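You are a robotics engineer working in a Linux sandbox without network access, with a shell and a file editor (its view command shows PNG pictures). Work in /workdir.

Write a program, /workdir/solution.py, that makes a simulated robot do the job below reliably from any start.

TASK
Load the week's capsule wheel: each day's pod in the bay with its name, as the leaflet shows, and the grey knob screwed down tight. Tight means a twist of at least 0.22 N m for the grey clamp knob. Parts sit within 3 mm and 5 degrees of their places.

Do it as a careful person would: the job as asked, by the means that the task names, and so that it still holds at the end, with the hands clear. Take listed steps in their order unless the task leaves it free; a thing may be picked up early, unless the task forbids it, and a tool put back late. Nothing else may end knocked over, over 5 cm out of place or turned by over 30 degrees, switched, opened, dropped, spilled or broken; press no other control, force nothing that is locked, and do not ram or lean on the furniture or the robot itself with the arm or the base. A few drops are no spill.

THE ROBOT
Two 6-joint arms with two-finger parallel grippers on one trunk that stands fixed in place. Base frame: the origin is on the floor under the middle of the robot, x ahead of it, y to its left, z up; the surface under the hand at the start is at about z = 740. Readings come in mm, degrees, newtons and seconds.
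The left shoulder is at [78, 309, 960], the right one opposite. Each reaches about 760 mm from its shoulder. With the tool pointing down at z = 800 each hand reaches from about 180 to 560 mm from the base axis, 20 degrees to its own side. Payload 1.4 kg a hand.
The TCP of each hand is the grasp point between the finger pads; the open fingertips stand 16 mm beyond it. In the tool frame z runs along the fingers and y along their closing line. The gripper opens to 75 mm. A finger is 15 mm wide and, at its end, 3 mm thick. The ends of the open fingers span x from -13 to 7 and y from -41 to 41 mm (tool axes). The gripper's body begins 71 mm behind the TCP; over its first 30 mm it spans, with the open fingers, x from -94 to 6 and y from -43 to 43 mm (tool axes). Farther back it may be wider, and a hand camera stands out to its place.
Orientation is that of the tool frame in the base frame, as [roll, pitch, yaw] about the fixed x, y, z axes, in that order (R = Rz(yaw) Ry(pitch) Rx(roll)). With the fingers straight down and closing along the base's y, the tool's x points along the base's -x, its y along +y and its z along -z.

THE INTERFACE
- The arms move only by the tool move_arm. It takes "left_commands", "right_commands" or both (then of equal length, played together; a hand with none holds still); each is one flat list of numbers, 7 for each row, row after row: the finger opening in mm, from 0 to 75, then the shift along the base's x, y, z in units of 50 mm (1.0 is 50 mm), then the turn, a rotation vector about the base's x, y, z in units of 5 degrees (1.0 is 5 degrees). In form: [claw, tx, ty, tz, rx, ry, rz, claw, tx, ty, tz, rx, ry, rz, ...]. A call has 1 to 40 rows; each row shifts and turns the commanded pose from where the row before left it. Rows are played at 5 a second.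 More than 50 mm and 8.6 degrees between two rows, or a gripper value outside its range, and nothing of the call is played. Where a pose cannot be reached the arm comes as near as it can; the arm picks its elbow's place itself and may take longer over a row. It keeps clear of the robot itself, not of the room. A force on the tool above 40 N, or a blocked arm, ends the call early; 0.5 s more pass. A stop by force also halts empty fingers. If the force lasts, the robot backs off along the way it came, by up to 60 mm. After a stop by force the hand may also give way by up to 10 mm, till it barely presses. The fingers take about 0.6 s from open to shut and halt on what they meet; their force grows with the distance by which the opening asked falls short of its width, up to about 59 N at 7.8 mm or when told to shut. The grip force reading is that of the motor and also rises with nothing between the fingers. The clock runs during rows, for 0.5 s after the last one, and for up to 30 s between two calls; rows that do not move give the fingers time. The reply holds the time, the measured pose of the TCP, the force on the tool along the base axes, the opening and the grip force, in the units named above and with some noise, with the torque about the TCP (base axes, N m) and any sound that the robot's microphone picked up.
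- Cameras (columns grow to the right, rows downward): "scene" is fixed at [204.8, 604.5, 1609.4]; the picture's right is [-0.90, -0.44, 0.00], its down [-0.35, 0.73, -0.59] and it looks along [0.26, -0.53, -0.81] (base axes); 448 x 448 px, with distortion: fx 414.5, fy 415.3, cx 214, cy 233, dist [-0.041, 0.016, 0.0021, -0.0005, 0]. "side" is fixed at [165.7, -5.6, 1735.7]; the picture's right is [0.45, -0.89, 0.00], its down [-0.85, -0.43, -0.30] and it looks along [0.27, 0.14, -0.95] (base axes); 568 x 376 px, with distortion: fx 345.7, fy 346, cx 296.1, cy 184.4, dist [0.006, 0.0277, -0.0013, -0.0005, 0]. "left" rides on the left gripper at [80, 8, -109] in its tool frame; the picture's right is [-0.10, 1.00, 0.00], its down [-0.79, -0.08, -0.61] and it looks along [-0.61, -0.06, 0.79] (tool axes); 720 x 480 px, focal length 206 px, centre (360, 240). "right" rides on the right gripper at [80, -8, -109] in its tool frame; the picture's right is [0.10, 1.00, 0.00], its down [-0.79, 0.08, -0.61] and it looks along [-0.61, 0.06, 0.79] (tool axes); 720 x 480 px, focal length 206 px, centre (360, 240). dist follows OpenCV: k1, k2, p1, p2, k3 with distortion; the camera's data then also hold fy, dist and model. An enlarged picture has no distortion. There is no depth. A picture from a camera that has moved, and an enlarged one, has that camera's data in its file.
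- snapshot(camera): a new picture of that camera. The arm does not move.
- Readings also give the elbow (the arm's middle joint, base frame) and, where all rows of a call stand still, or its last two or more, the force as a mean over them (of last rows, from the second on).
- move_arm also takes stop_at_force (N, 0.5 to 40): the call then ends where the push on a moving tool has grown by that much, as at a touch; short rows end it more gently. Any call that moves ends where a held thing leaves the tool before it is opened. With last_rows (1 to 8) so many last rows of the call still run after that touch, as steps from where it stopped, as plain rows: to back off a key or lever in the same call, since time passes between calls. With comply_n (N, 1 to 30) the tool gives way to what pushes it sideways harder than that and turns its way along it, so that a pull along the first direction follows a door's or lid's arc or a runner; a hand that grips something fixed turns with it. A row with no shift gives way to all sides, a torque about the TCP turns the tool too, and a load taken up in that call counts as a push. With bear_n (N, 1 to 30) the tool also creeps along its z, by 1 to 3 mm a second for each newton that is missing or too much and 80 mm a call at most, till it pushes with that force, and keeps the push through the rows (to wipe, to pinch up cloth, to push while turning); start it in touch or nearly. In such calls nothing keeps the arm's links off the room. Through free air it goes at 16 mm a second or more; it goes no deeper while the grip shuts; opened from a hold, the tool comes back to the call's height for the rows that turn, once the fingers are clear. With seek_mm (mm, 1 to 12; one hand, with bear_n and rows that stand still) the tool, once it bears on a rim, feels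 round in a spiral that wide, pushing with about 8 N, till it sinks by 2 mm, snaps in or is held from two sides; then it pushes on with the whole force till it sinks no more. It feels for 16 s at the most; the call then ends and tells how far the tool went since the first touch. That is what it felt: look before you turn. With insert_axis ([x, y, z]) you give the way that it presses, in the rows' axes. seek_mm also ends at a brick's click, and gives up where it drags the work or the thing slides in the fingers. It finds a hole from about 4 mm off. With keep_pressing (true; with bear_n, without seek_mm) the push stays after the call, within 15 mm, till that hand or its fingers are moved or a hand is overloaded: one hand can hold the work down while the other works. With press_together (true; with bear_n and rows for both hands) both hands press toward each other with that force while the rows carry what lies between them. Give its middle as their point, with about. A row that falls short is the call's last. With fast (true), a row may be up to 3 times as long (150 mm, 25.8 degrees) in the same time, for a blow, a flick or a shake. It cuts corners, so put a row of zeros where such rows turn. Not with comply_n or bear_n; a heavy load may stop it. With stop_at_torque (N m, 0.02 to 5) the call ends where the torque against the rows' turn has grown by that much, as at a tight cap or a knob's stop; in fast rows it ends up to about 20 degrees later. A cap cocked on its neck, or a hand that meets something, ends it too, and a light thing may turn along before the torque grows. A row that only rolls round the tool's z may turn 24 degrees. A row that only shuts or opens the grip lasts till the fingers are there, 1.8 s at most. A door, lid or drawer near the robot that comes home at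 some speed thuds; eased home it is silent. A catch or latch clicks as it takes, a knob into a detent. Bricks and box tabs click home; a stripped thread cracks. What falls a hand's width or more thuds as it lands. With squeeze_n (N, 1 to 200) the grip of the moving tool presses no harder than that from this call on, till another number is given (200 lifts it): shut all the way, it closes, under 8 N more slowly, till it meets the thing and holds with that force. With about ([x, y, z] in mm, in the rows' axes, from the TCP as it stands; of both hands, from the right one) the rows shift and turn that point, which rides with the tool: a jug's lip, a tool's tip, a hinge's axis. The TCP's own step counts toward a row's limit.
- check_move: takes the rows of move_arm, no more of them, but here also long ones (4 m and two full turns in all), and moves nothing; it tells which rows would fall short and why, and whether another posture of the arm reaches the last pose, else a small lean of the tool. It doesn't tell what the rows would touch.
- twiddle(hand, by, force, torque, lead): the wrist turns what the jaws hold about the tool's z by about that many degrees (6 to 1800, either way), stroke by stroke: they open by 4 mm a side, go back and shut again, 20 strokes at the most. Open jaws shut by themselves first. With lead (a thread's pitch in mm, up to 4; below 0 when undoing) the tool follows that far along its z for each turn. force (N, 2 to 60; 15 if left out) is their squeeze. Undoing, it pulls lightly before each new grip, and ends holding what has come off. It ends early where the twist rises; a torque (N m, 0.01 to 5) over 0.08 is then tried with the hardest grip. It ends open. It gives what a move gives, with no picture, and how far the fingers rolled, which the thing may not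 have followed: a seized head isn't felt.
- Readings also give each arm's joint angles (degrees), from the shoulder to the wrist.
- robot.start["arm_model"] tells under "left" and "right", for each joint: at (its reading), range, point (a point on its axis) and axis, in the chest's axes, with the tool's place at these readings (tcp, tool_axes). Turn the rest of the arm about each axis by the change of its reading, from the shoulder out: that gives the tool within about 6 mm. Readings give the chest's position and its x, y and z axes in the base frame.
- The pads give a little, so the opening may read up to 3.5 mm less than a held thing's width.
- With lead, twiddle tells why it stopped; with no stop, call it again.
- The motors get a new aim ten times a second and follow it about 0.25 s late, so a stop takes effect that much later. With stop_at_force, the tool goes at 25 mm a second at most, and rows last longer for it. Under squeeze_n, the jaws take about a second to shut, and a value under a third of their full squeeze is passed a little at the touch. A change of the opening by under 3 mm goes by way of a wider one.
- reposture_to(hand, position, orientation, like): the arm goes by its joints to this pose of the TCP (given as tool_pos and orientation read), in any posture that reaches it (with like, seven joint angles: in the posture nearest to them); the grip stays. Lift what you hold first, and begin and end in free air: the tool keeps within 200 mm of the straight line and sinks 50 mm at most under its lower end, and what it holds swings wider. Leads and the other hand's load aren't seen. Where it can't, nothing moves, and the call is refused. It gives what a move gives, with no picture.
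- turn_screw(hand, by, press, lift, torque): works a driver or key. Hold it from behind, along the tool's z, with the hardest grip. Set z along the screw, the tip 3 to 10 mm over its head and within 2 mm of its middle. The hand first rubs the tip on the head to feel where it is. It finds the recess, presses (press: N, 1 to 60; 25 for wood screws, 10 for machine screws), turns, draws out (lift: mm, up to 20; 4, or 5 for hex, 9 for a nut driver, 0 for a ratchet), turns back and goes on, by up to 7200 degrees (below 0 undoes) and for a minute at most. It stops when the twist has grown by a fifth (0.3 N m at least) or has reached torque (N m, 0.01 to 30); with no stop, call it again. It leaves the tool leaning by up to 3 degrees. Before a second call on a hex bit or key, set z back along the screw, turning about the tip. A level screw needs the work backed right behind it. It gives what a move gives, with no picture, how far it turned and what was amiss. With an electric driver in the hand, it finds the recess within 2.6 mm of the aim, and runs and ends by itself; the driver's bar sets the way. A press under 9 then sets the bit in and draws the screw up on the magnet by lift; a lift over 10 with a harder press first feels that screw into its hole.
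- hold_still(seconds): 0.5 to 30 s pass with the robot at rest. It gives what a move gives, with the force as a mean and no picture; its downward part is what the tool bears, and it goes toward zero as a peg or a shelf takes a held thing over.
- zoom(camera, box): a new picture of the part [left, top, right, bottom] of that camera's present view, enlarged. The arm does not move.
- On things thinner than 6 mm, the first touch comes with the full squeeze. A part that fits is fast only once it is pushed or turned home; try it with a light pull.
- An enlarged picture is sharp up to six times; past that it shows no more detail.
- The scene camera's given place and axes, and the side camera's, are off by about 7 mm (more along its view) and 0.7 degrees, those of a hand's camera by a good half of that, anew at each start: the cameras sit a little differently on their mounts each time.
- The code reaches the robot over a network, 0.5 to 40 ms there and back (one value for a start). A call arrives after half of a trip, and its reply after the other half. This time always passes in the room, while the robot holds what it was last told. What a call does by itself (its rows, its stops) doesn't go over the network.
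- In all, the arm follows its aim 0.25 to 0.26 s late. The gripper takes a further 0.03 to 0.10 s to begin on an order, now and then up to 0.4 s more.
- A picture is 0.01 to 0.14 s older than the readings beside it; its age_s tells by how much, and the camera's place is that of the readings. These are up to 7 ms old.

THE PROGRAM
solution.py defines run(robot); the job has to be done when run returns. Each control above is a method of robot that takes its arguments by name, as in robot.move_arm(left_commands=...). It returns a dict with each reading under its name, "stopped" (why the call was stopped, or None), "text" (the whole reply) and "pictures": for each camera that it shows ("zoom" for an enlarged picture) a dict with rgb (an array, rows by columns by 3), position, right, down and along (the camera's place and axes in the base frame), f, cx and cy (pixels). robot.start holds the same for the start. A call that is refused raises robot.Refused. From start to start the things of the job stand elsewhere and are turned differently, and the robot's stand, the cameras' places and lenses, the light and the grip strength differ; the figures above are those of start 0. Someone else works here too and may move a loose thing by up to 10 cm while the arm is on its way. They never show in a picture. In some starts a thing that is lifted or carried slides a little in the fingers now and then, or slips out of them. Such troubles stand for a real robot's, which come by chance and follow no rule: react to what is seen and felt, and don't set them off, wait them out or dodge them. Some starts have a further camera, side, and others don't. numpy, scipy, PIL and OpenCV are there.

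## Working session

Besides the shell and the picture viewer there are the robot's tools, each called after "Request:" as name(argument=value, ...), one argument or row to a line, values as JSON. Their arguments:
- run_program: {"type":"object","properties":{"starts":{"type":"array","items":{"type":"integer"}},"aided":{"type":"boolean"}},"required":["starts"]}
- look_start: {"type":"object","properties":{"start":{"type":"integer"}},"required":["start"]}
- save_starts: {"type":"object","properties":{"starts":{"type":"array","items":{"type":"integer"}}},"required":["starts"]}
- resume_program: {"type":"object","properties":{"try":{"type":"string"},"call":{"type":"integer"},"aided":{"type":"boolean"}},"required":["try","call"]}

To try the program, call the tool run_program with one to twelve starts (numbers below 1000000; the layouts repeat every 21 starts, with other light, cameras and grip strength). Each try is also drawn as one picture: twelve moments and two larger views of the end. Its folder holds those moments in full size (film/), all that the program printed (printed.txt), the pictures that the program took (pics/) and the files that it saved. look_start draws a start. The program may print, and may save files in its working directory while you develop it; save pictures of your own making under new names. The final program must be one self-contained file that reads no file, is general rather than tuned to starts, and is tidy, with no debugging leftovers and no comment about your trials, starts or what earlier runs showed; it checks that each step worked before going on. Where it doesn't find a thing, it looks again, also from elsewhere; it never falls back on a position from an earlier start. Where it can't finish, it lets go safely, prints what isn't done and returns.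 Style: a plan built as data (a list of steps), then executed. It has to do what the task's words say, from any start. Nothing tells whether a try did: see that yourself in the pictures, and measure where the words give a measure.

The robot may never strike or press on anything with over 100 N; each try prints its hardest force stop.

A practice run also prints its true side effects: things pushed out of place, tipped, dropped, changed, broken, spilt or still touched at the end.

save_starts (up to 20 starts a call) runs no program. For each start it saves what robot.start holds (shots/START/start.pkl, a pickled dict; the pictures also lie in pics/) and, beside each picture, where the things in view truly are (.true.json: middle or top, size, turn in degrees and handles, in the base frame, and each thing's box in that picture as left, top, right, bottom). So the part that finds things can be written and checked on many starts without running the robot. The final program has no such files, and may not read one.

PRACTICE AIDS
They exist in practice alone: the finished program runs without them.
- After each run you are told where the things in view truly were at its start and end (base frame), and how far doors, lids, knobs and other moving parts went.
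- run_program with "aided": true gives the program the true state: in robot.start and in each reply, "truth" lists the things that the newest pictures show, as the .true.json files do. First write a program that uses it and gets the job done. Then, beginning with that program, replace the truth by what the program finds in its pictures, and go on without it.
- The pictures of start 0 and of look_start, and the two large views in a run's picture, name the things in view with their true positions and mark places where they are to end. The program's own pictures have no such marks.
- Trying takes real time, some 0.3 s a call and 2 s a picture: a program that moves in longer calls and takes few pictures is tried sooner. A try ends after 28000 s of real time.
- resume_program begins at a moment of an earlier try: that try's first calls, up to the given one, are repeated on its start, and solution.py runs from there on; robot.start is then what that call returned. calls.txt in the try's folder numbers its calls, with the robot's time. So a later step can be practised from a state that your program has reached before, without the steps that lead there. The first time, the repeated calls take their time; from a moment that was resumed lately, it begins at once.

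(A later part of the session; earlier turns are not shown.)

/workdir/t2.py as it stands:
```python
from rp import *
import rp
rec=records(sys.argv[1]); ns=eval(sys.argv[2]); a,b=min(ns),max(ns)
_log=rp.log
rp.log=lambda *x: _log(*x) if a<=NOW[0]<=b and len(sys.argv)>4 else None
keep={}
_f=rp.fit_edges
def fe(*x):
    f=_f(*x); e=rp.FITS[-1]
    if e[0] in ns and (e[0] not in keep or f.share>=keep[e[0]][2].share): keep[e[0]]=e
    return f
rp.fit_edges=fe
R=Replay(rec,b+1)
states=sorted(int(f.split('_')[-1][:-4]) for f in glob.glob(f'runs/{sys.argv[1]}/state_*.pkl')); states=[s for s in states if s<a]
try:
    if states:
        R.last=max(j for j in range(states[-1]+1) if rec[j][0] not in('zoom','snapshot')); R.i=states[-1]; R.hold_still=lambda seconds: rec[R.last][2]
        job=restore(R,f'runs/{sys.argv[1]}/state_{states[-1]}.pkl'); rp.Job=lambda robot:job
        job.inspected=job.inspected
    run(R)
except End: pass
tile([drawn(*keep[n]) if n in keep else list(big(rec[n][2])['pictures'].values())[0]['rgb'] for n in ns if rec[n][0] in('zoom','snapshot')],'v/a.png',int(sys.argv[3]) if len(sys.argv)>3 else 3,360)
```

```bash
cd /workdir; L=runs/016_start3/log.txt; sed -n '/^\[427 /,/^\[437 /p' $L | cut -c1-150; grep -n "measure left Wed -> \[ *-\?[0-9.]* *[3-6][0-9]" $L | awk 'NR%2==0' | tail -22 | cut -c1-130; python t2.py 016_start3 '[431,434,436,522,590,660]'
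```

```text
[427 512s]    learn left fit0.95/241 [-0.2 -0.6  0.3 -0.2 -0.  -0.2]
[428 512s]    measure left Wed -> [-1.3 51.5 41.4] h77.1 t0.6 [-8.8  1.4  4.  -0.3 -0.9  0.2] fit0.95/54
[430 517s]    lower miss [-1.7  0.1  1.6  0.1 -0.  -0.1]
[431 517s]    learn left fit0.93/236 [ 0.2  0.2 -0.  -0.1 -0.  -0. ]
[432 517s]    measure left Wed -> [20.  48.4 35.9] h75.8 t0.7 [10.3 -2.1 -5.2 -0.6  0.6 -1.3] fit0.98/48
[434 523s]    lower miss [-2.1  2.5 -3.4 -0.   0.3  0.1]
[435 523s]    learn left fit0.94/236 [ 0.1  0.   0.3 -0.1 -0.  -0. ]
[436 523s]    measure left Wed -> [-0.8 54.2 40.6] h77.2 t0.1 [-10.1   1.    4.8  -0.2  -0.3  -0. ] fit0.93/54
[438 528s]    lower miss [-6.1  0.7 -0.   0.3  1.  -0. ]
[439 528s]    learn left fit0.92/237 [ 0.1 -0.2 -0.5 -0.  -0.  -0.1]
[440 528s]    measure left Wed -> [ 5.2 52.5 40.3] h78.6 t1.4 [-0.1  0.9  0.4  0.9 -0.5  1.5] fit0.94/44
[442 534s]    lower miss [-1.2 -0.5  1.5  0.2 -0.1 -0. ]
[443 534s]    learn left fit0.93/237 [ 0.2  0.3 -0.1 -0.1 -0.  -0.1]
[444 534s]    measure left Wed -> [19.7 47.9 36.3] h75.9 t0.8 [ 9.5 -2.  -4.7 -0.5  0.9 -1.2] fit1.00/50
[446 540s]    lower miss [-3.5  1.4 -3.3  0.1  0.3  0.1]
[447 540s]    learn left fit0.94/233 [ 0.2  0.2 -0.1 -0.  -0.1 -0. ]
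[448 540s]    measure left Wed -> [-1.8 53.1 40.7] h77.6 t0.2 [-9.6  1.2  4.5 -0.  -0.5  0.4] fit0.97/57
[450 545s]    lower miss [-5.4  1.7  0.6  0.4  0.9 -0.1]
[451 545s]    learn left fit0.92/231 [ 0.4 -0.3 -0.4  0.  -0.   0. ]
[452 545s]    measure left Wed -> [12.1 53.1 37.1] h79.5 t2.2 [ 6.4  0.3 -3.4 -0.7 -3.2  2.4] fit0.85/40
[454 551s]    lower miss [-3.8  1.6 -2.4  0.1  0.3 -0.1]
[455 551s]    learn left fit0.92/237 [ 0.3 -0.4  0.3 -0.1 -0.1 -0.1]
[456 551s]    measure left Wed -> [ 1.2 53.4 40.8] h75.8 t3.7 [-6.3  0.7  4.   1.6  2.8 -1.3] fit0.94/45
[456 551s] SETBACK in fit_in the Wednesday pod could not be lined up
[456 551s] > recover
[457 553s]    next_transfer False -> <left Wed w40 slant20 room51 [-165.  -90.    2.] h0.0 t0.0> 
[457 553s] > stand [-165.  -90.    2.] h0.0 t0.0
[458 558s]    travel left [-164.6  -92.1   39.6] h88.7 t160.1 -> None 
[459 558s]    measure left Wed -> [-168.1 -101.    29.7] h-1.6 t0.5 [ 0.  -8.9 -4.3  0.4  1.  -1.5] fit1.00/74
[460 561s] > release 9.00
[463 566s] > seat Wed
[463 566s] saved
[463 566s] > survey Wed
[464 570s]    travel left [-224.2  177.   288. ] h-177.8 t153.0 -> None 
[465 572s]    travel right [-238.9 -198.1  288. ] h179.5 t153.0 -> None 
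[466 572s]    learn left fit0.98/460 [-0.5  1.4 -0.9  0.1  0.1  0. ]
[467 572s]    learn right fit0.97/454 [ 0.8 -0.4  0.4  0.  -0.1 -0.1]
[470 572s]    measure right Wed [-170.   -99.5   10. ] -> [-169.1  -95.3    3. ] h-0.2 t0.5 fit0.97/114
[471 572s]    measure left Thu [-151.8  239.2   10. ] -> [-145.6  237.6  -12.3] h21.2 t4.0 fit0.72/83
[472 572s]    measure right Fri [ -68.9 -199.6   10. ] -> [ -69.4 -193.8   13.7] h-133.2 t0.3 fit0.99/116
[473 572s]    measure left Sat [-39.5 305.1  10. ] -> [-42.  297.4  14.3] h163.7 t0.5 fit0.96/112
[474 572s]    measure right Sun [ 160.  -195.3   10. ] -> [ 153.8 -192.9   14.4] h-169.1 t0.8 fit0.99/118
[475 572s]    measure left cla [ 58.8 224.1   0. ] -> [ 57.9 223.9  -1.4] h-0.0 t0.2 fit0.93/151
[475 572s]    search [left,right] [Wed,Thu,Fri,Sat,Sun,cla] -> [] 
[475 572s]    next_transfer True -> <left Wed w40 slant20 room32 FINAL> 
[475 572s] > pick <left Wed w40 slant20 room32 FINAL>
[476 578s]    travel right [-271.4 -497.2  268. ] h179.5 t160.0 -> None 
[477 582s]    travel left [-168.7  -87.3   56.9] h89.6 t160.4 -> None 
[478 582s]    learn left fit0.98/157 [-1.5 -1.4  0.4  0.4  0.1 -0.2]
[479 582s]    measure left Wed -> [-168.5  -94.7    2.1] h-0.6 t0.7 [-0.2  0.1  0.5 -0.9  0.8 -0.3] fit0.99/112
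[482 585s]    measure left Wed -> [-167.2  -93.6    1.8] h-0.4 t0.7 [ 1.4  1.1 -0.3 -0.  -0.   0.2] fit1.00/113
[485 588s]    measure left Wed -> [-167.   -93.3    1.7] h-0.4 t0.6 [ 0.1  0.2 -0.1  0.1 -0.1  0.1] fit1.00/113
[488 592s]    measure left Wed -> [-166.6  -93.2    1.9] h-0.4 t0.6 [ 0.4  0.2  0.2 -0.  -0.   0. ] fit1.00/113
[488 592s] SETBACK in pick the fingers did not get round the Wednesday pod
[488 592s] > recover
[489 594s] > seat Wed
[489 594s] saved
[489 594s] > survey Wed
[490 597s]    travel left [-224.2  177.   288. ] h-177.8 t153.0 -> None 
[491 600s]    travel right [-238.9 -198.1  288. ] h179.5 t153.0 -> None 
[492 600s]    learn left fit0.95/439 [-0.3  1.9 -1.2  0.2  0.1  0.1]
[493 600s]    learn right fit0.96/447 [-0.1 -0.   0.  -0.  -0.  -0. ]
[496 600s]    measure right Wed [-170.   -99.6   10. ] -> [-169.2  -95.3    3.1] h-0.2 t0.5 fit0.97/114
[497 600s]    measure left Thu [-152.1  239.2   10. ] -> [-146.7  237.1  -10.5] h21.4 t5.2 fit0.74/85
[498 600s]    measure right Fri [ -69.6 -199.7   10. ] -> [ -69.5 -193.8   13.9] h-133.2 t0.3 fit0.99/116
[499 600s]    measure left Sat [-39.7 304.1  10. ] -> [-41.6 297.6  13.7] h163.6 t0.5 fit0.97/114
[500 600s]    measure right Sun [ 161.3 -195.4   10. ] -> [ 154.3 -193.    14.2] h-169.2 t0.9 fit0.99/118
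[501 600s]    measure left cla [ 58.8 224.1   0. ] -> [ 57.7 223.9  -1.4] h-0.0 t0.2 fit0.92/150
[501 600s]    search [left,right] [Wed,Thu,Fri,Sat,Sun,cla] -> [] 
[501 600s]    next_transfer True -> <left Wed w40 slant20 room32 FINAL> 
[501 600s] > pick <left Wed w40 slant20 room32 FINAL>
[502 605s]    travel right [-271.4 -497.2  268. ] h179.5 t160.0 -> None 
[503 609s]    travel left [-168.8  -87.4   57. ] h89.6 t160.4 -> None 
[504 609s]    learn left fit0.97/155 [-1.7 -1.2  0.2  0.3  0.1 -0.1]
[505 609s]    measure left Wed -> [-168.4  -94.8    2.1] h-0.6 t0.8 [ 0.   0.   0.4 -1.   0.8 -0.3] fit1.00/113
[508 612s]    measure left Wed -> [-166.6  -93.2    1.7] h-0.5 t0.7 [ 1.8  1.7 -0.4  0.1  0.   0.1] fit1.00/113
[511 615s]    measure left Wed -> [-166.8  -93.6    1.5] h-0.5 t0.6 [-0.2 -0.5 -0.2  0.  -0.1  0. ] fit1.00/113
[514 618s]    measure left Wed -> [-167.4  -94.     1.5] h-0.6 t0.6 [-0.6 -0.4  0.   0.   0.1 -0.1] fit1.00/113
[517 622s]    measure left Wed -> [-171.7  -93.3   39.2] h-0.7 t0.6 [-2.3  0.3  0.8 -0.  -0.2  0. ] fit1.00/73
[517 622s]    next_transfer True -> <left Wed w40 slant20 room32 FINAL> 
[517 622s] > fit_in [11.6 50.7 28. ] h77.1 t0.0
[518 626s]    travel left [ 4.6 52.3 78.2] h167.1 t160.1 -> None 
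[519 626s]    learn left fit0.94/270 [ 1.1  1.8 -0.4 -0.1 -0.1  0.1]
[520 626s]    measure left Wed -> [ 5.3 48.  66.3] h77.6 t1.0 [-0.1  0.3  0.3  0.8  0.4  0.9] fit1.00/73
[522 629s]    lower miss [-4.6 -0.7 -1.8  0.1 -0.  -0.2]
[523 629s]    learn left fit0.93/239 [ 0.2 -0.5  0.4 -0.1 -0.1 -0.2]
[524 629s]    measure left Wed -> [-1.9 51.7 41.2] h77.0 t0.8 [-8.7  1.2  3.9 -0.4 -0.8 -0.1] fit0.96/55
[526 634s]    lower miss [-0.9 -0.2  1.5 -0.3 -0.3 -0. ]
[527 634s]    learn left fit0.92/236 [ 0.1  0.2 -0.  -0.1  0.   0. ]
[528 634s]    measure left Wed -> [16.9 50.4 37.7] h79.7 t3.5 [ 6.3  0.2 -3.2 -0.5 -3.   2.6] fit0.88/46
[530 640s]    lower miss [-4.4  1.2 -2.4  0.2  1.  -0.1]
[531 640s]    learn left fit0.92/242 [ 0.3 -1.4  0.2 -0.1 -0.  -0.1]
[532 640s]    measure left Wed -> [ 1.2 53.  40.2] h74.5 t4.1 [-5.5 -0.1  3.4  0.3  2.9 -2.6] fit0.92/47
[534 646s]    lower miss [-0.2 -1.   0.8 -0.2 -0.4 -0. ]
[535 646s]    learn left fit0.93/235 [ 0.5  1.2 -0.4 -0.   0.1  0. ]
[536 646s]    measure left Wed -> [16.3 49.  38. ] h79.5 t3.2 [ 5.2  0.5 -2.6 -0.1 -2.7  2.5] fit0.87/46
[538 652s]    lower miss [-4.7  2.2 -1.9  0.2  0.7  0.3]
[539 652s]    learn left fit0.92/236 [ 0.3 -0.5  0.3 -0.1 -0.  -0.1]
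[540 652s]    measure left Wed -> [ 0.8 53.6 40.7] h75.7 t3.7 [-5.6  0.2  3.5  0.7  2.8 -1.8] fit0.89/42
[542 658s]    lower miss [-0.1 -0.1  1.3  0.1 -0.6 -0.2]
[543 658s]    learn left fit0.93/235 [-0.1  0.2 -0.3 -0.   0.1 -0.1]
[544 658s]    measure left Wed -> [17.8 50.3 37.8] h79.0 t3.6 [ 6.2 -0.2 -3.3 -0.9 -2.9  2. ] fit0.91/49
[546 664s]    lower miss [-4.8  1.3 -2.7  0.   0.9 -0.1]
[547 664s]    learn left fit0.94/244 [ 0.  -1.4 -0.3 -0.  -0.  -0.2]
[548 664s]    measure left Wed -> [ 0.4 53.7 40.8] h75.3 t4.1 [-6.1  0.4  3.9  1.   3.  -1.9] fit0.90/43
[550 669s]    lower miss [ 1.6 -1.   1.8 -0.1 -0.9  0.1]
[551 669s]    learn left fit0.90/224 [ 0.5  1.   0.1 -0.  -0.1  0. ]
[552 669s]    measure left Wed -> [19.1 48.6 37.9] h78.9 t3.9 [ 6.2 -0.2 -3.3 -0.9 -2.9  1.7] fit0.88/50
[552 669s] SETBACK in fit_in the Wednesday pod could not be lined up
[552 669s] > recover
[553 671s]    next_transfer False -> <left Wed w40 slant17 room47 [-165.  -90.    2.] h0.0 t0.0> 
[553 671s] > stand [-165.  -90.    2.] h0.0 t0.0
[554 676s]    travel left [-165.7  -86.7   43.6] h87.0 t163.3 -> None 
[555 676s]    measure left Wed -> [-169.6  -95.9   31.7] h-3.1 t3.2 [-1.3 -2.9 -1.4  3.2  0.7 -3.1] fit0.99/73
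[556 678s] > release 9.00
[559 683s] > seat Wed
[559 683s] saved
[559 683s] > survey Wed
[560 687s]    travel left [-224.2  177.   288. ] h-177.8 t153.0 -> None 
[561 689s]    travel right [-238.9 -198.1  288. ] h179.5 t153.0 -> None 
[562 689s]    learn left fit0.96/451 [-0.2  1.8 -1.2  0.2  0.1  0.1]
[563 689s]    learn right fit0.97/451 [ 0.2 -0.6 -0.  -0.1 -0.  -0.1]
[566 689s]    measure right Wed [-175.7 -106.8   10. ] -> [-168.8  -96.9    3.1] h-0.3 t0.5 fit0.97/114
[567 689s]    measure left Thu [-151.6  239.    10. ] -> [-145.8  237.5  -12.3] h21.4 t4.3 fit0.72/83
[568 689s]    measure right Fri [ -69.6 -200.8   10. ] -> [ -69.6 -193.8   13.9] h-133.2 t0.3 fit0.99/116
[569 689s]    measure left Sat [-39.6 304.5  10. ] -> [-42.  297.4  14.2] h163.7 t0.5 fit0.97/114
[570 689s]    measure right Sun [ 157.9 -195.6   10. ] -> [ 154.1 -193.    14.3] h-169.2 t0.9 fit0.99/118
[571 689s]    measure left cla [ 58.8 224.1   0. ] -> [ 57.5 223.8  -1.2] h-0.0 t0.2 fit0.94/153
[571 689s]    search [left,right] [Wed,Thu,Fri,Sat,Sun,cla] -> [] 
[571 689s]    next_transfer True -> <left Wed w40 slant20 room32 FINAL> 
[571 689s] > pick <left Wed w40 slant20 room32 FINAL>
[572 695s]    travel right [-271.4 -497.2  268. ] h179.5 t160.0 -> None 
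[573 699s]    travel left [-168.4  -89.    57. ] h89.6 t160.3 -> None 
[574 699s]    learn left fit0.97/150 [-1.3 -1.   0.3  0.3  0.1 -0.1]
[575 699s]    measure left Wed -> [-168.1  -96.3    2.1] h-0.6 t0.7 [-0.1  0.2  0.4 -0.9  0.7 -0.3] fit1.00/113
[578 702s]    measure left Wed -> [-166.6  -95.     1.5] h-0.5 t0.6 [ 1.6  1.3 -0.6  0.1  0.   0.1] fit1.00/113
[581 705s]    measure left Wed -> [-166.8  -95.     1.5] h-0.5 t0.6 [-0.3 -0.   0.   0.1  0.  -0.1] fit1.00/113
[584 708s]    measure left Wed -> [-171.8  -94.3   38. ] h-0.9 t0.4 [-2.5  0.2  0.4  0.  -0.3 -0.3] fit1.00/75
[584 708s]    next_transfer True -> <left Wed w40 slant20 room31 FINAL> 
[584 708s] > fit_in [11.6 50.7 28. ] h77.1 t0.0
[585 712s]    travel left [ 5.6 52.1 78. ] h167.5 t160.1 -> None 
[586 712s]    learn left fit0.94/281 [ 1.5  2.1  0.1 -0.  -0.1  0.1]
[587 712s]    measure left Wed -> [ 7.4 45.2 67. ] h77.4 t0.7 [-0.   0.3  0.3  0.7  0.4  0.8] fit1.00/75
[589 716s]    lower miss [-4.6 -1.6 -2.1 -0.   0.6  0. ]
[590 716s]    learn left fit0.95/248 [-0.  -0.7  0.3 -0.2  0.  -0.2]
[591 716s]    measure left Wed -> [10.  49.5 35.2] h77.9 t1.2 [ 3.2 -0.2 -1.9 -0.6 -1.7  0.7] fit0.97/38
[593 721s]    lower miss [-2.2  0.5 -2.4  0.1  0.  -0.1]
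[594 721s]    learn left fit0.93/245 [-0.  -0.4 -0.  -0.1 -0.1 -0.1]
[595 721s]    measure left Wed -> [10.9 50.9 36.1] h76.3 t0.7 [ 1.4 -0.6 -1.  -0.8 -0.2 -0.8] fit0.95/39
[597 724s]    learn left fit0.92/237 [-0.1  0.1 -0.3 -0.1  0.  -0.1]
[599 729s]    lower miss [ 2.  -1.8  0.6 -0.6 -1.3 -0.2]
[600 729s]    learn left fit0.92/242 [-0.2 -0.3  0.2 -0.   0.  -0.1]
[601 729s]    measure left Wed -> [ 7.8 50.5 43.2] h78.6 t3.4 [-6.2  1.4  3.  -0.5 -1.9  1.6] fit0.85/41
[603 734s]    lower miss [-4.6 -0.5 -1.3 -0.   0.4  0. ]
[604 734s]    learn left fit0.92/243 [ 0.9  0.2  0.1 -0.1 -0.  -0.1]
[605 734s]    measure left Wed -> [-0.7 50.6 42.5] h75.5 t3.9 [-6.8  0.6  4.4  1.4  3.1 -1.6] fit0.91/51
[607 740s]    lower miss [-1.5 -0.1  1.4  0.  -0.  -0.2]
[608 740s]    learn left fit0.95/243 [ 0.3  0.4 -0.4 -0.  -0.  -0.1]
[609 740s]    measure left Wed -> [19.7 48.3 36.3] h76.2 t0.7 [ 9.8 -1.9 -5.  -0.4  0.6 -0.8] fit0.98/51
[611 746s]    lower miss [-4.6  1.7 -3.4  0.4  0.7  0.3]
[612 746s]    learn left fit0.92/235 [-0.1 -0.6 -0.1 -0.1  0.  -0.1]
[613 746s]    measure left Wed -> [ 4.4 53.8 37.5] h78.4 t1.4 [-2.4  0.7  1.5  0.8  0.1  0.9] fit1.00/41
[615 751s]    lower miss [-4.2  1.6 -1.9  0.2  0.7  0.1]
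[616 751s]    learn left fit0.92/233 [-0.   0.2  0.1 -0.1  0.  -0.1]
[617 751s]    measure left Wed -> [13.  52.  34.4] h78.7 t1.3 [ 5.8 -0.2 -3.  -0.4 -2.   1.4] fit1.00/40
[619 757s]    lower miss [ 3.6 -0.2 -5.8 -0.5 -1.  -0.2]
[620 757s]    learn left fit0.92/236 [-0.3 -0.6  0.4 -0.   0.1 -0. ]
[621 757s]    measure left Wed -> [15.3 51.  33.9] h77.0 t1.1 [-0.4  0.   0.2 -0.   0.  -0. ] fit0.95/39
[623 762s]    lower miss [ 3.6 -0.1 -6.1 -0.4 -1.2  0.1]
[624 762s]    learn left fit0.92/234 [-0.6 -0.8 -0.2 -0.   0.1 -0.1]
[625 762s]    measure left Wed -> [14.7 50.7 34.1] h75.3 t0.9 [-1.2 -0.7  0.3 -0.5  1.  -2. ] fit0.98/42
[627 768s]    lower miss [ 1.  -0.5 -4.5 -0.3 -0.5  0.1]
[628 768s]    learn left fit0.93/241 [ 0.9  0.7  0.1  0.  -0.   0. ]
[629 768s]    measure left Wed -> [ 7.7 50.8 36.9] h79.1 t3.1 [-4.3  1.3  2.  -0.7 -2.5  2. ] fit0.88/35
[629 768s] SETBACK in fit_in the Wednesday pod could not be lined up
[629 768s] > recover
[630 770s]    next_transfer False -> <left Wed w40 slant17 room49 [-165.  -90.    2.] h0.0 t0.0> 
[630 770s] > stand [-165.  -90.    2.] h0.0 t0.0
[631 773s]    travel left [-165.5  -86.    44.5] h88.1 t163.4 -> None 
[632 773s]    measure left Wed -> [-167.9  -93.7   33.3] h-2.2 t3.0 [-0.7 -1.3 -0.3  3.3 -0.2 -2.1] fit1.00/75
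[633 776s] > release 9.00
[636 780s] > seat Wed
[636 780s] saved
[636 780s] > survey Wed
[637 784s]    travel left [-224.2  177.   288. ] h-177.8 t153.0 -> None 
[638 787s]    travel right [-238.9 -198.1  288. ] h179.5 t153.0 -> None 
[639 787s]    learn left fit0.94/438 [-0.4  1.9 -1.   0.2  0.1  0.1]
[640 787s]    learn right fit0.92/428 [-0.5  0.9 -0.3  0.   0.   0.1]
[643 787s]    measure right Wed [-175.3 -104.4   10. ] -> [-168.6  -94.8    3. ] h0.0 t0.5 fit0.97/114
[644 787s]    measure left Thu [-151.9  238.6   10. ] -> [-147.2  236.9  -10.2] h21.4 t5.2 fit0.74/85
[645 787s]    measure right Fri [ -69.7 -200.    10. ] -> [ -69.4 -193.8   13.7] h-133.2 t0.4 fit0.99/116
[646 787s]    measure left Sat [-40.  304.3  10. ] -> [-41.7 297.6  13.7] h163.7 t0.5 fit0.97/114
[647 787s]    measure right Sun [ 160.6 -194.7   10. ] -> [ 154.3 -192.9   14. ] h-169.1 t0.9 fit0.99/118
[648 787s]    measure left cla [ 58.8 224.1   0. ] -> [ 57.7 223.9  -1.4] h-0.0 t0.2 fit0.92/150
[648 787s]    search [left,right] [Wed,Thu,Fri,Sat,Sun,cla] -> [] 
[648 787s]    next_transfer True -> <left Wed w40 slant20 room32 FINAL> 
[648 787s] > pick <left Wed w40 slant20 room32 FINAL>
[649 793s]    travel right [-271.4 -497.2  268. ] h179.5 t160.0 -> None 
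[650 796s]    travel left [-168.1  -86.8   56.9] h89.9 t160.4 -> None 
[651 796s]    learn left fit0.98/158 [-1.3 -0.9  0.6  0.4  0.1 -0.1]
[652 796s]    measure left Wed -> [-167.9  -94.3    1.9] h-0.3 t0.6 [-0.1  0.1  0.3 -0.9  0.7 -0.3] fit0.99/112
[655 799s]    measure left Wed -> [-166.5  -92.8    1.6] h-0.2 t0.7 [ 1.4  1.5 -0.4  0.   0.1  0.1] fit1.00/113
[658 803s]    measure left Wed -> [-166.5  -92.8    1.6] h-0.2 t0.7 [ 0.  -0.   0.  -0.  -0.1  0. ] fit1.00/113
[661 805s]    measure left Wed -> [-172.1  -92.8   38.1] h-0.5 t0.9 [-3.4  0.5  0.2  0.2  0.1 -0.1] fit1.00/74
[661 805s]    next_transfer True -> <left Wed w40 slant20 room32 FINAL> 
[661 805s] > fit_in [11.6 50.7 28. ] h77.1 t0.0
[662 809s]    travel left [ 5.4 52.1 77. ] h167.3 t159.9 -> None 
[663 809s]    learn left fit0.95/312 [-0.3 -0.2 -0.2  0.   0.  -0.1]
[664 809s]    measure left Wed -> [17.3 49.6 79.5] h78.1 t2.1 [0.2 0.1 0.1 0.5 0.6 0.5] fit0.97/72
[666 814s]    lower miss [ 0.9 -3.8  1.8 -0.5 -1.3  0.1]
[667 814s]    learn left fit0.93/243 [ 0.7  1.2  0.4 -0.1 -0.   0. ]
[668 814s]    measure left Wed -> [12.3 46.  41.4] h77.7 t1.0 [0.  0.3 0.3 0.9 0.5 0.5] fit0.89/41
[670 818s]    lower miss [ 1.4 -0.8 -2.7 -0.5 -0.4 -0.3]
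[671 818s]    learn left fit0.92/217 [ 0.2  0.  -0.2 -0.   0.   0. ]
[672 818s]    measure left Wed -> [11.8 49.6 37.4] h76.6 t1.0 [-1.2 -0.1  0.4 -0.3 -0.1 -0.2] fit0.93/43
[674 820s]    learn left fit0.92/216 [-0.1 -0.1 -0.3  0.   0.  -0.1]
[676 825s]    lower miss [-0.5 -2.7  2.7 -0.4 -0.8 -0. ]
[677 825s]    learn left fit0.95/243 [ 0.2  0.4  0.3  0.   0.  -0. ]
[678 825s]    measure left Wed -> [16.4 47.7 39.7] h78.6 t2.3 [ 5.4  0.1 -2.4  0.  -1.5  1.6] fit0.93/41
[680 830s]    lower miss [ 3.3 -0.8  0.2 -0.3 -1.4  0.3]
[681 830s]    learn left fit0.93/240 [-0.3 -0.5  0.8 -0.1 -0.  -0.1]
[682 830s]    measure left Wed -> [14.6 49.8 39.3] h76.6 t2.0 [-0.7 -0.5 -0.  -1.  -0.2 -0.9] fit0.96/43
[684 835s]    lower miss [ 2.5 -1.1 -1.1 -0.5 -0.9 -0.2]
[685 835s]    learn left fit0.93/230 [-0.3 -0.1 -0.5  0.1  0.   0. ]
[686 835s]    measure left Wed -> [20.4 49.5 36. ] h78.7 t3.7 [ 5.9 -0.  -3.  -0.6 -2.6  1.8] fit0.91/32
[688 841s]    lower miss [ 5.  -0.1  0.5 -0.2 -1.5 -0.1]
[689 841s]    learn left fit0.93/240 [-0.7 -0.9  0.1 -0.1  0.1 -0.1]
[690 841s]    measure left Wed -> [15.6 51.6 41.5] h76.9 t0.9 [-2.   0.2  1.1  0.2  0.7 -0.3] fit0.92/48
[692 846s]    lower miss [ 4.6 -2.3  0.7 -0.6 -2.   0.1]
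[693 846s]    learn left fit0.92/240 [-0.1  0.1 -0.2  0.   0.  -0. ]
[694 846s]    measure left Wed -> [10.6 48.6 44.2] h75.9 t0.7 [-6.1  0.4  3.4  1.1  2.5 -1.4] fit0.98/46
[696 851s]    lower miss [ 2.5 -1.9 -2.8 -0.8 -0.9  0. ]
[697 851s]    learn left fit0.92/223 [ 0.3  0.8 -0.4  0.   0.   0.1]
[698 851s]    measure left Wed -> [ 4.5 49.6 41.5] h77.6 t1.7 [-9.5  1.7  4.4 -0.1 -0.4  0.5] fit0.87/41
[700 857s]    lower miss [-0.8 -1.5  1.5 -0.4 -0.7 -0.2]
[701 857s]    learn left fit0.91/230 [ 0.7  1.   0.1 -0.  -0.   0.1]
[702 857s]    measure left Wed -> [18.9 46.2 36.7] h75.4 t0.7 [ 8.6 -2.  -4.1  0.   1.2 -1.4] fit0.96/46
[704 863s]    lower miss [ 1.6 -1.1 -3.  -0.1 -0.9  0.1]
[705 863s]    learn left fit0.92/221 [-0.4  0.  -0.   0.   0.  -0.1]
[706 863s]    measure left Wed -> [17.8 49.3 34.5] h78.3 t2.8 [ 4.1 -0.2 -2.1 -0.8 -1.7  1. ] fit0.93/39
[706 863s] SETBACK in fit_in the Wednesday pod could not be lined up
[706 863s] > recover
[707 865s]    next_transfer False -> <left Wed w40 slant19 room52 [-165.  -90.    2.] h0.0 t0.0> 
[707 865s] > stand [-165.  -90.    2.] h0.0 t0.0
[708 869s]    travel left [-165.7  -79.5   46. ] h88.7 t161.1 -> None 
[709 869s]    learn left fit0.98/151 [-1.2 -1.   0.6  0.4 -0.1 -0.1]
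[710 869s]    measure left Wed -> [-169.6  -88.7   36.3] h-1.4 t0.8 [-0.9  4.6  2.4  1.4  0.2 -1.5] fit1.00/74
[711 871s] > release 9.00
[715 880s]    travel left [-261.9  376.3  268. ] h-177.8 t160.0 -> None 
[715 880s] cpu 73
458:[508 612s]    measure left Wed -> [-166.6  -93.2    1.7] h-0.5 t0.7 [ 1.8  1.7 -0.4  0.1  0.   0.1] fit1.00/113
460:[514 618s]    measure left Wed -> [-167.4  -94.     1.5] h-0.6 t0.6 [-0.6 -0.4  0.   0.   0.1 -0.1] fit1.00/113
469:[524 629s]    measure left Wed -> [-1.9 51.7 41.2] h77.0 t0.8 [-8.7  1.2  3.9 -0.4 -0.8 -0.1] fit0.96/55
475:[532 640s]    measure left Wed -> [ 1.2 53.  40.2] h74.5 t4.1 [-5.5 -0.1  3.4  0.3  2.9 -2.6] fit0.92/47
481:[540 652s]    measure left Wed -> [ 0.8 53.6 40.7] h75.7 t3.7 [-5.6  0.2  3.5  0.7  2.8 -1.8] fit0.89/42
487:[548 664s]    measure left Wed -> [ 0.4 53.7 40.8] h75.3 t4.1 [-6.1  0.4  3.9  1.   3.  -1.9] fit0.90/43
496:[555 676s]    measure left Wed -> [-169.6  -95.9   31.7] h-3.1 t3.2 [-1.3 -2.9 -1.4  3.2  0.7 -3.1] fit0.99/73
518:[578 702s]    measure left Wed -> [-166.6  -95.     1.5] h-0.5 t0.6 [ 1.6  1.3 -0.6  0.1  0.   0.1] fit1.00/113
525:[587 712s]    measure left Wed -> [ 7.4 45.2 67. ] h77.4 t0.7 [-0.   0.3  0.3  0.7  0.4  0.8] fit1.00/75
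531:[595 721s]    measure left Wed -> [10.9 50.9 36.1] h76.3 t0.7 [ 1.4 -0.6 -1.  -0.8 -0.2 -0.8] fit0.95/39
538:[605 734s]    measure left Wed -> [-0.7 50.6 42.5] h75.5 t3.9 [-6.8  0.6  4.4  1.4  3.1 -1.6] fit0.91/51
544:[613 746s]    measure left Wed -> [ 4.4 53.8 37.5] h78.4 t1.4 [-2.4  0.7  1.5  0.8  0.1  0.9] fit1.00/41
550:[621 757s]    measure left Wed -> [15.3 51.  33.9] h77.0 t1.1 [-0.4  0.   0.2 -0.   0.  -0. ] fit0.95/39
556:[629 768s]    measure left Wed -> [ 7.7 50.8 36.9] h79.1 t3.1 [-4.3  1.3  2.  -0.7 -2.5  2. ] fit0.88/35
583:[652 796s]    measure left Wed -> [-167.9  -94.3    1.9] h-0.3 t0.6 [-0.1  0.1  0.3 -0.9  0.7 -0.3] fit0.99/112
585:[658 803s]    measure left Wed -> [-166.5  -92.8    1.6] h-0.2 t0.7 [ 0.  -0.   0.  -0.  -0.1  0. ] fit1.00/113
594:[668 814s]    measure left Wed -> [12.3 46.  41.4] h77.7 t1.0 [0.  0.3 0.3 0.9 0.5 0.5] fit0.89/41
601:[678 825s]    measure left Wed -> [16.4 47.7 39.7] h78.6 t2.3 [ 5.4  0.1 -2.4  0.  -1.5  1.6] fit0.93/41
607:[686 835s]    measure left Wed -> [20.4 49.5 36. ] h78.7 t3.7 [ 5.9 -0.  -3.  -0.6 -2.6  1.8] fit0.91/32
613:[694 846s]    measure left Wed -> [10.6 48.6 44.2] h75.9 t0.7 [-6.1  0.4  3.4  1.1  2.5 -1.4] fit0.98/46
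619:[702 857s]    measure left Wed -> [18.9 46.2 36.7] h75.4 t0.7 [ 8.6 -2.  -4.1  0.   1.2 -1.4] fit0.96/46
629:[710 869s]    measure left Wed -> [-169.6  -88.7   36.3] h-1.4 t0.8 [-0.9  4.6  2.4  1.4  0.2 -1.5] fit1.00/74
Setback in 'put the Wednesday pod in its bay': the Wednesday pod could not be lined up
Setback in 'put the Wednesday pod in its bay': the fingers did not get round the Wednesday pod
Setback in 'put the Wednesday pod in its bay': the Wednesday pod could not be lined up
Setback in 'put the Wednesday pod in its bay': the Wednesday pod could not be lined up
```

View /workdir/runs/016_start3/film.png

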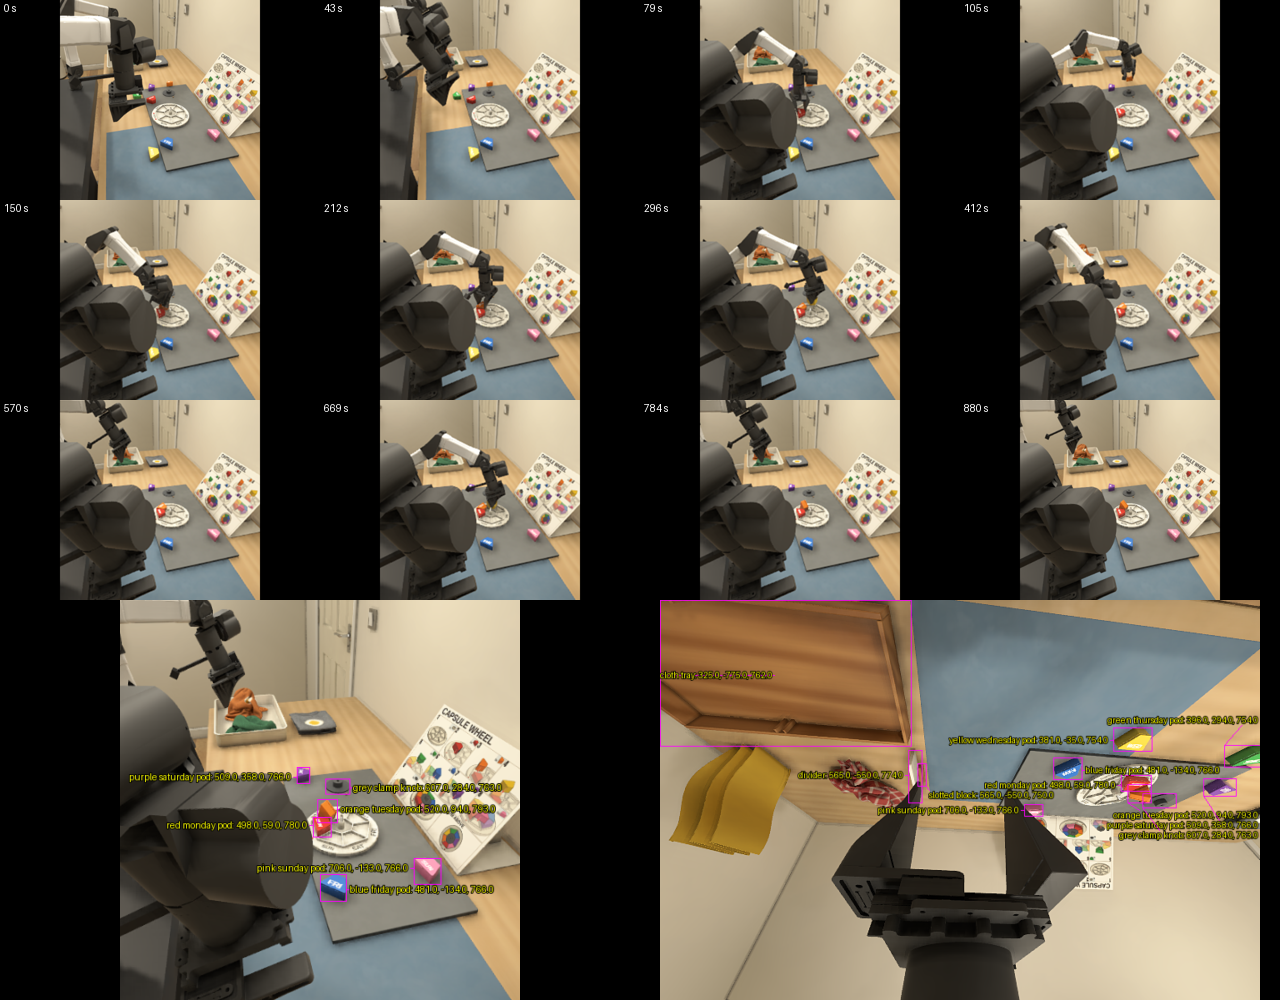

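```bash
cd /workdir; ls; wc -l src/*; cat build.sh; cat src/a_head.py src/b_kin.py src/c_solid.py
```

```text
build.sh
cal1.py
cal2.py
cal3.py
cal4.py
cal5.py
cal6.py
col1.py
dv.py
exp
fit1.py
mk.py
mont.py
pics
rp.py
runs
shots
solution.py
src
src_old
start0
t1.py
t2.py
t3.py
t4.py
t_far.py
t_fr.py
t_kin.py
t_plan.py
t_rep.py
tab.py
v
   85 src/a_head.py
   64 src/b_kin.py
   47 src/c_solid.py
  162 src/e_track.py
  205 src/f_parts.py
  209 src/g_arm.py
  139 src/h_plan.py
  151 src/i_find.py
  135 src/j_scene.py
  206 src/k_job.py
  144 src/l_steps.py
   33 src/m_run.py
 1580 total
#!/bin/bash
cd /workdir; python mk.py a,b,c,e,f,g,h,i,j,k,l,m "$@" dev traces tail; python -c "import ast;ast.parse(open('solution.py').read())"
import collections
import contextlib
import functools
import itertools

import cv2
import numpy as np
from scipy.ndimage import gaussian_filter1d, map_coordinates
from scipy.optimize import least_squares
from scipy.spatial import ConvexHull
from scipy.spatial.transform import Rotation


# ---------------------------------------------------------------- poses (4 x 4, mm, degrees)

def turn(axis, degrees):
    """Rotation matrices about a coordinate axis (0, 1 or 2), for one angle or an array."""
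    angle = np.radians(np.asarray(degrees, float))
    i, j = (axis + 1) % 3, (axis + 2) % 3
    out = np.zeros(angle.shape + (3, 3))
    out[..., axis, axis] = 1
    out[..., i, i] = out[..., j, j] = np.cos(angle)
    out[..., j, i] = np.sin(angle)
    out[..., i, j] = -np.sin(angle)
    return out


def pose(position=(0, 0, 0), rotation=np.eye(3)):
    position = np.asarray(position, float)
    out = np.zeros(np.broadcast_shapes(position.shape[:-1], rotation.shape[:-2]) + (4, 4))
    out[..., :3, :3], out[..., :3, 3], out[..., 3, 3] = rotation, position, 1
    return out


def inv(T):
    back = np.swapaxes(T[..., :3, :3], -1, -2)
    return pose(-(back @ T[..., :3, 3:])[..., 0], back)


def apply(T, points):
    return np.asarray(points, float) @ np.swapaxes(T[..., :3, :3], -1, -2) + (
        T[:3, 3] if T.ndim == 2 else T[..., None, :3, 3])


def shifted(T, shift):
    out = np.array(T)
    out[..., :3, 3] += shift
    return out


def spin(vector):
    return Rotation.from_rotvec(vector, degrees=True).as_matrix()


def gap(a, b):
    """The shift and the rotation vector that take pose a to pose b, as six numbers."""
    twist = Rotation.from_matrix(b[:3, :3] @ a[:3, :3].T).as_rotvec(degrees=True)
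    return np.r_[b[:3, 3] - a[:3, 3], twist]


def nudged(T, step):
    """Pose T after the six-number step (see gap)."""
    return pose(T[:3, 3] + step[:3], spin(step[3:]) @ T[:3, :3])


def motion(step):
    return nudged(np.eye(4), step)


def norm(vector):
    return np.linalg.norm(vector, axis=-1)


def unit(vector):
    return vector / np.maximum(norm(vector), 1e-9)[..., None]


def tilt_of(T):
    return np.degrees(np.arccos(np.clip(T[..., 2, 2], -1, 1)))


def heading_of(T):
    return np.degrees(np.arctan2(T[..., 1, 0], T[..., 0, 0]))


# ---------------------------------------------------------------- the arm's kinematics

class Linkage:
    """Joints: heading, shoulder, elbow, wrist pitch, wrist swing and roll."""

    def __init__(self, model, chest):
        point, at = np.array(model["point"]), np.array(model["at"])
        axis, tool_axes = np.array(model["axis"]), np.array(model["tool_axes"])
        self.base = np.r_[point[0, :2], point[1, 2]] + chest
        self.offset = norm(point[1, :2] - point[0, :2])
        self.upper, self.fore = norm(point[3] - point[1]), norm(point[4] - point[3])
        bend = np.arccos((point[3] - point[1]) @ (point[4] - point[3]) / self.upper / self.fore)
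        self.crank = at[3] - np.degrees(bend)
        wrist = point[5] + axis[5] * ((point[6] - point[5]) @ axis[5])
        self.neck = norm(wrist - point[4])
        self.tool = tool_axes @ (np.array(model["tcp"]) - wrist)
        limits = np.array(model["range"])[[0, 1, 3, 4, 5, 6]]
        limits[0] = -110, 110
        limits[2, 0] = self.crank + 10
        limits[4] -= limits[4].mean()
        self.limits = limits

    def frames(self, q):
        """The shoulder, elbow, wrist pitch and wrist centre points, and the tool's pose."""
        q = np.asarray(q, float)
        heading = turn(2, q[..., 0])
        pitch = q[..., 1] + q[..., 2] + q[..., 3]
        points = [self.base + self.offset * heading[..., 0]]
        for length, angle in ((self.upper, q[..., 1]), (self.fore, q[..., 1] + q[..., 2] - self.crank),
                              (self.neck, pitch)):
            points.append(points[-1] + length * (heading @ turn(1, angle))[..., 2])
        rotation = heading @ turn(1, pitch) @ turn(0, q[..., 4]) @ turn(2, q[..., 5])
        return points, pose(points[-1] + rotation @ self.tool, rotation)

    def forward(self, q):
        return self.frames(q)[1]

    def levers(self, q):
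        """The lever of the hand's weight about each joint, in units of 100 mm."""
        heights = apply(self.forward(q + np.r_[np.zeros((1, 6)), np.eye(6)]), [(-40, 0, -110)])[:, 0, 2]
        return np.degrees(heights[0] - heights[1:]) / 100

    def inverse(self, T, zero=0.0):
        """Joint angles for tool poses, and how many degrees they keep from their limits."""
        wrist = T[..., :3, 3] - T[..., :3, :3] @ self.tool - self.base
        heading = np.degrees(np.arctan2(wrist[..., 1], wrist[..., 0]))
        M = turn(2, -heading) @ T[..., :3, :3]
        pitch = np.arctan2(M[..., 0, 2], M[..., 2, 2]) % (2 * np.pi)
        swing = -np.arcsin(np.clip(M[..., 1, 2], -1, 1))
        roll = np.arctan2(M[..., 1, 0], M[..., 1, 1])
        out = norm(wrist[..., :2]) - self.offset - self.neck * np.sin(pitch)
        up = wrist[..., 2] - self.neck * np.cos(pitch)
        span = np.hypot(out, up)
        cosine = (span ** 2 - self.upper ** 2 - self.fore ** 2) / (2 * self.upper * self.fore)
        bend = np.arccos(np.clip(cosine, -1, 1))
        shoulder = np.arctan2(out, up) - np.arctan2(self.fore * np.sin(bend),
                                                    self.upper + self.fore * np.cos(bend))
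        elbow = bend + np.radians(self.crank)
        q = np.degrees(np.stack([np.radians(heading), shoulder, elbow, pitch - shoulder - elbow,
                                 swing, roll], -1)) - zero
        room = np.minimum(q - self.limits[:, 0], self.limits[:, 1] - q).min(-1)
        return q, room - np.maximum(span - self.upper - self.fore, 0)


# ---------------------------------------------------------------- convex solids

class Solid:
    """A convex body, given by its corners and the planes of its faces."""

    def __init__(self, corners, planes=None):
        self.corners = np.asarray(corners, float)
        if planes is None:
            planes = np.unique(ConvexHull(self.corners).equations.round(5), axis=0)
        self.planes = planes

    def moved(self, T):
        return Solid(apply(T, self.corners), self.planes @ inv(T))

    def distance(self, points):
        """How far points lie outside the body (a lower bound); below zero inside it."""
        return (points @ self.planes[:, :3].T + self.planes[:, 3]).max(-1)

    def hides(self, eye, points, margin=0.0):
        """Whether the body, grown by the margin, lies between the eye and each point."""
        height = self.planes[:, :3] @ eye + self.planes[:, 3] - margin
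        rate = (points - eye) @ self.planes[:, :3].T
        crossing = -height / np.where(np.abs(rate) < 1e-9, 1e-9, rate)
        enter = np.where(rate < 0, crossing, 0).max(-1)
        return enter < np.minimum(np.where(rate >= 0, crossing, 1).min(-1), 1)


def ring(radius, z, count, phase=0.0):
    angle = np.radians(phase + 360 * np.arange(count) / count)
    return np.c_[radius * np.cos(angle), radius * np.sin(angle), np.full(count, float(z))]


def cylinder(radius, low, high, count=16):
    return Solid(np.r_[ring(radius, low, count), ring(radius, high, count)])


def box(low, high):
    return Solid(list(itertools.product(*zip(low, high))))


def along(start, end, spacing, inset=0.0):
    """Evenly spaced points on a segment, kept the inset away from its ends."""
    length = norm(end - start)
    steps = np.linspace(inset, length - inset, max(2, int((length - 2 * inset) / spacing) + 1))
    return start + steps[:, None] * (end - start) / length
```

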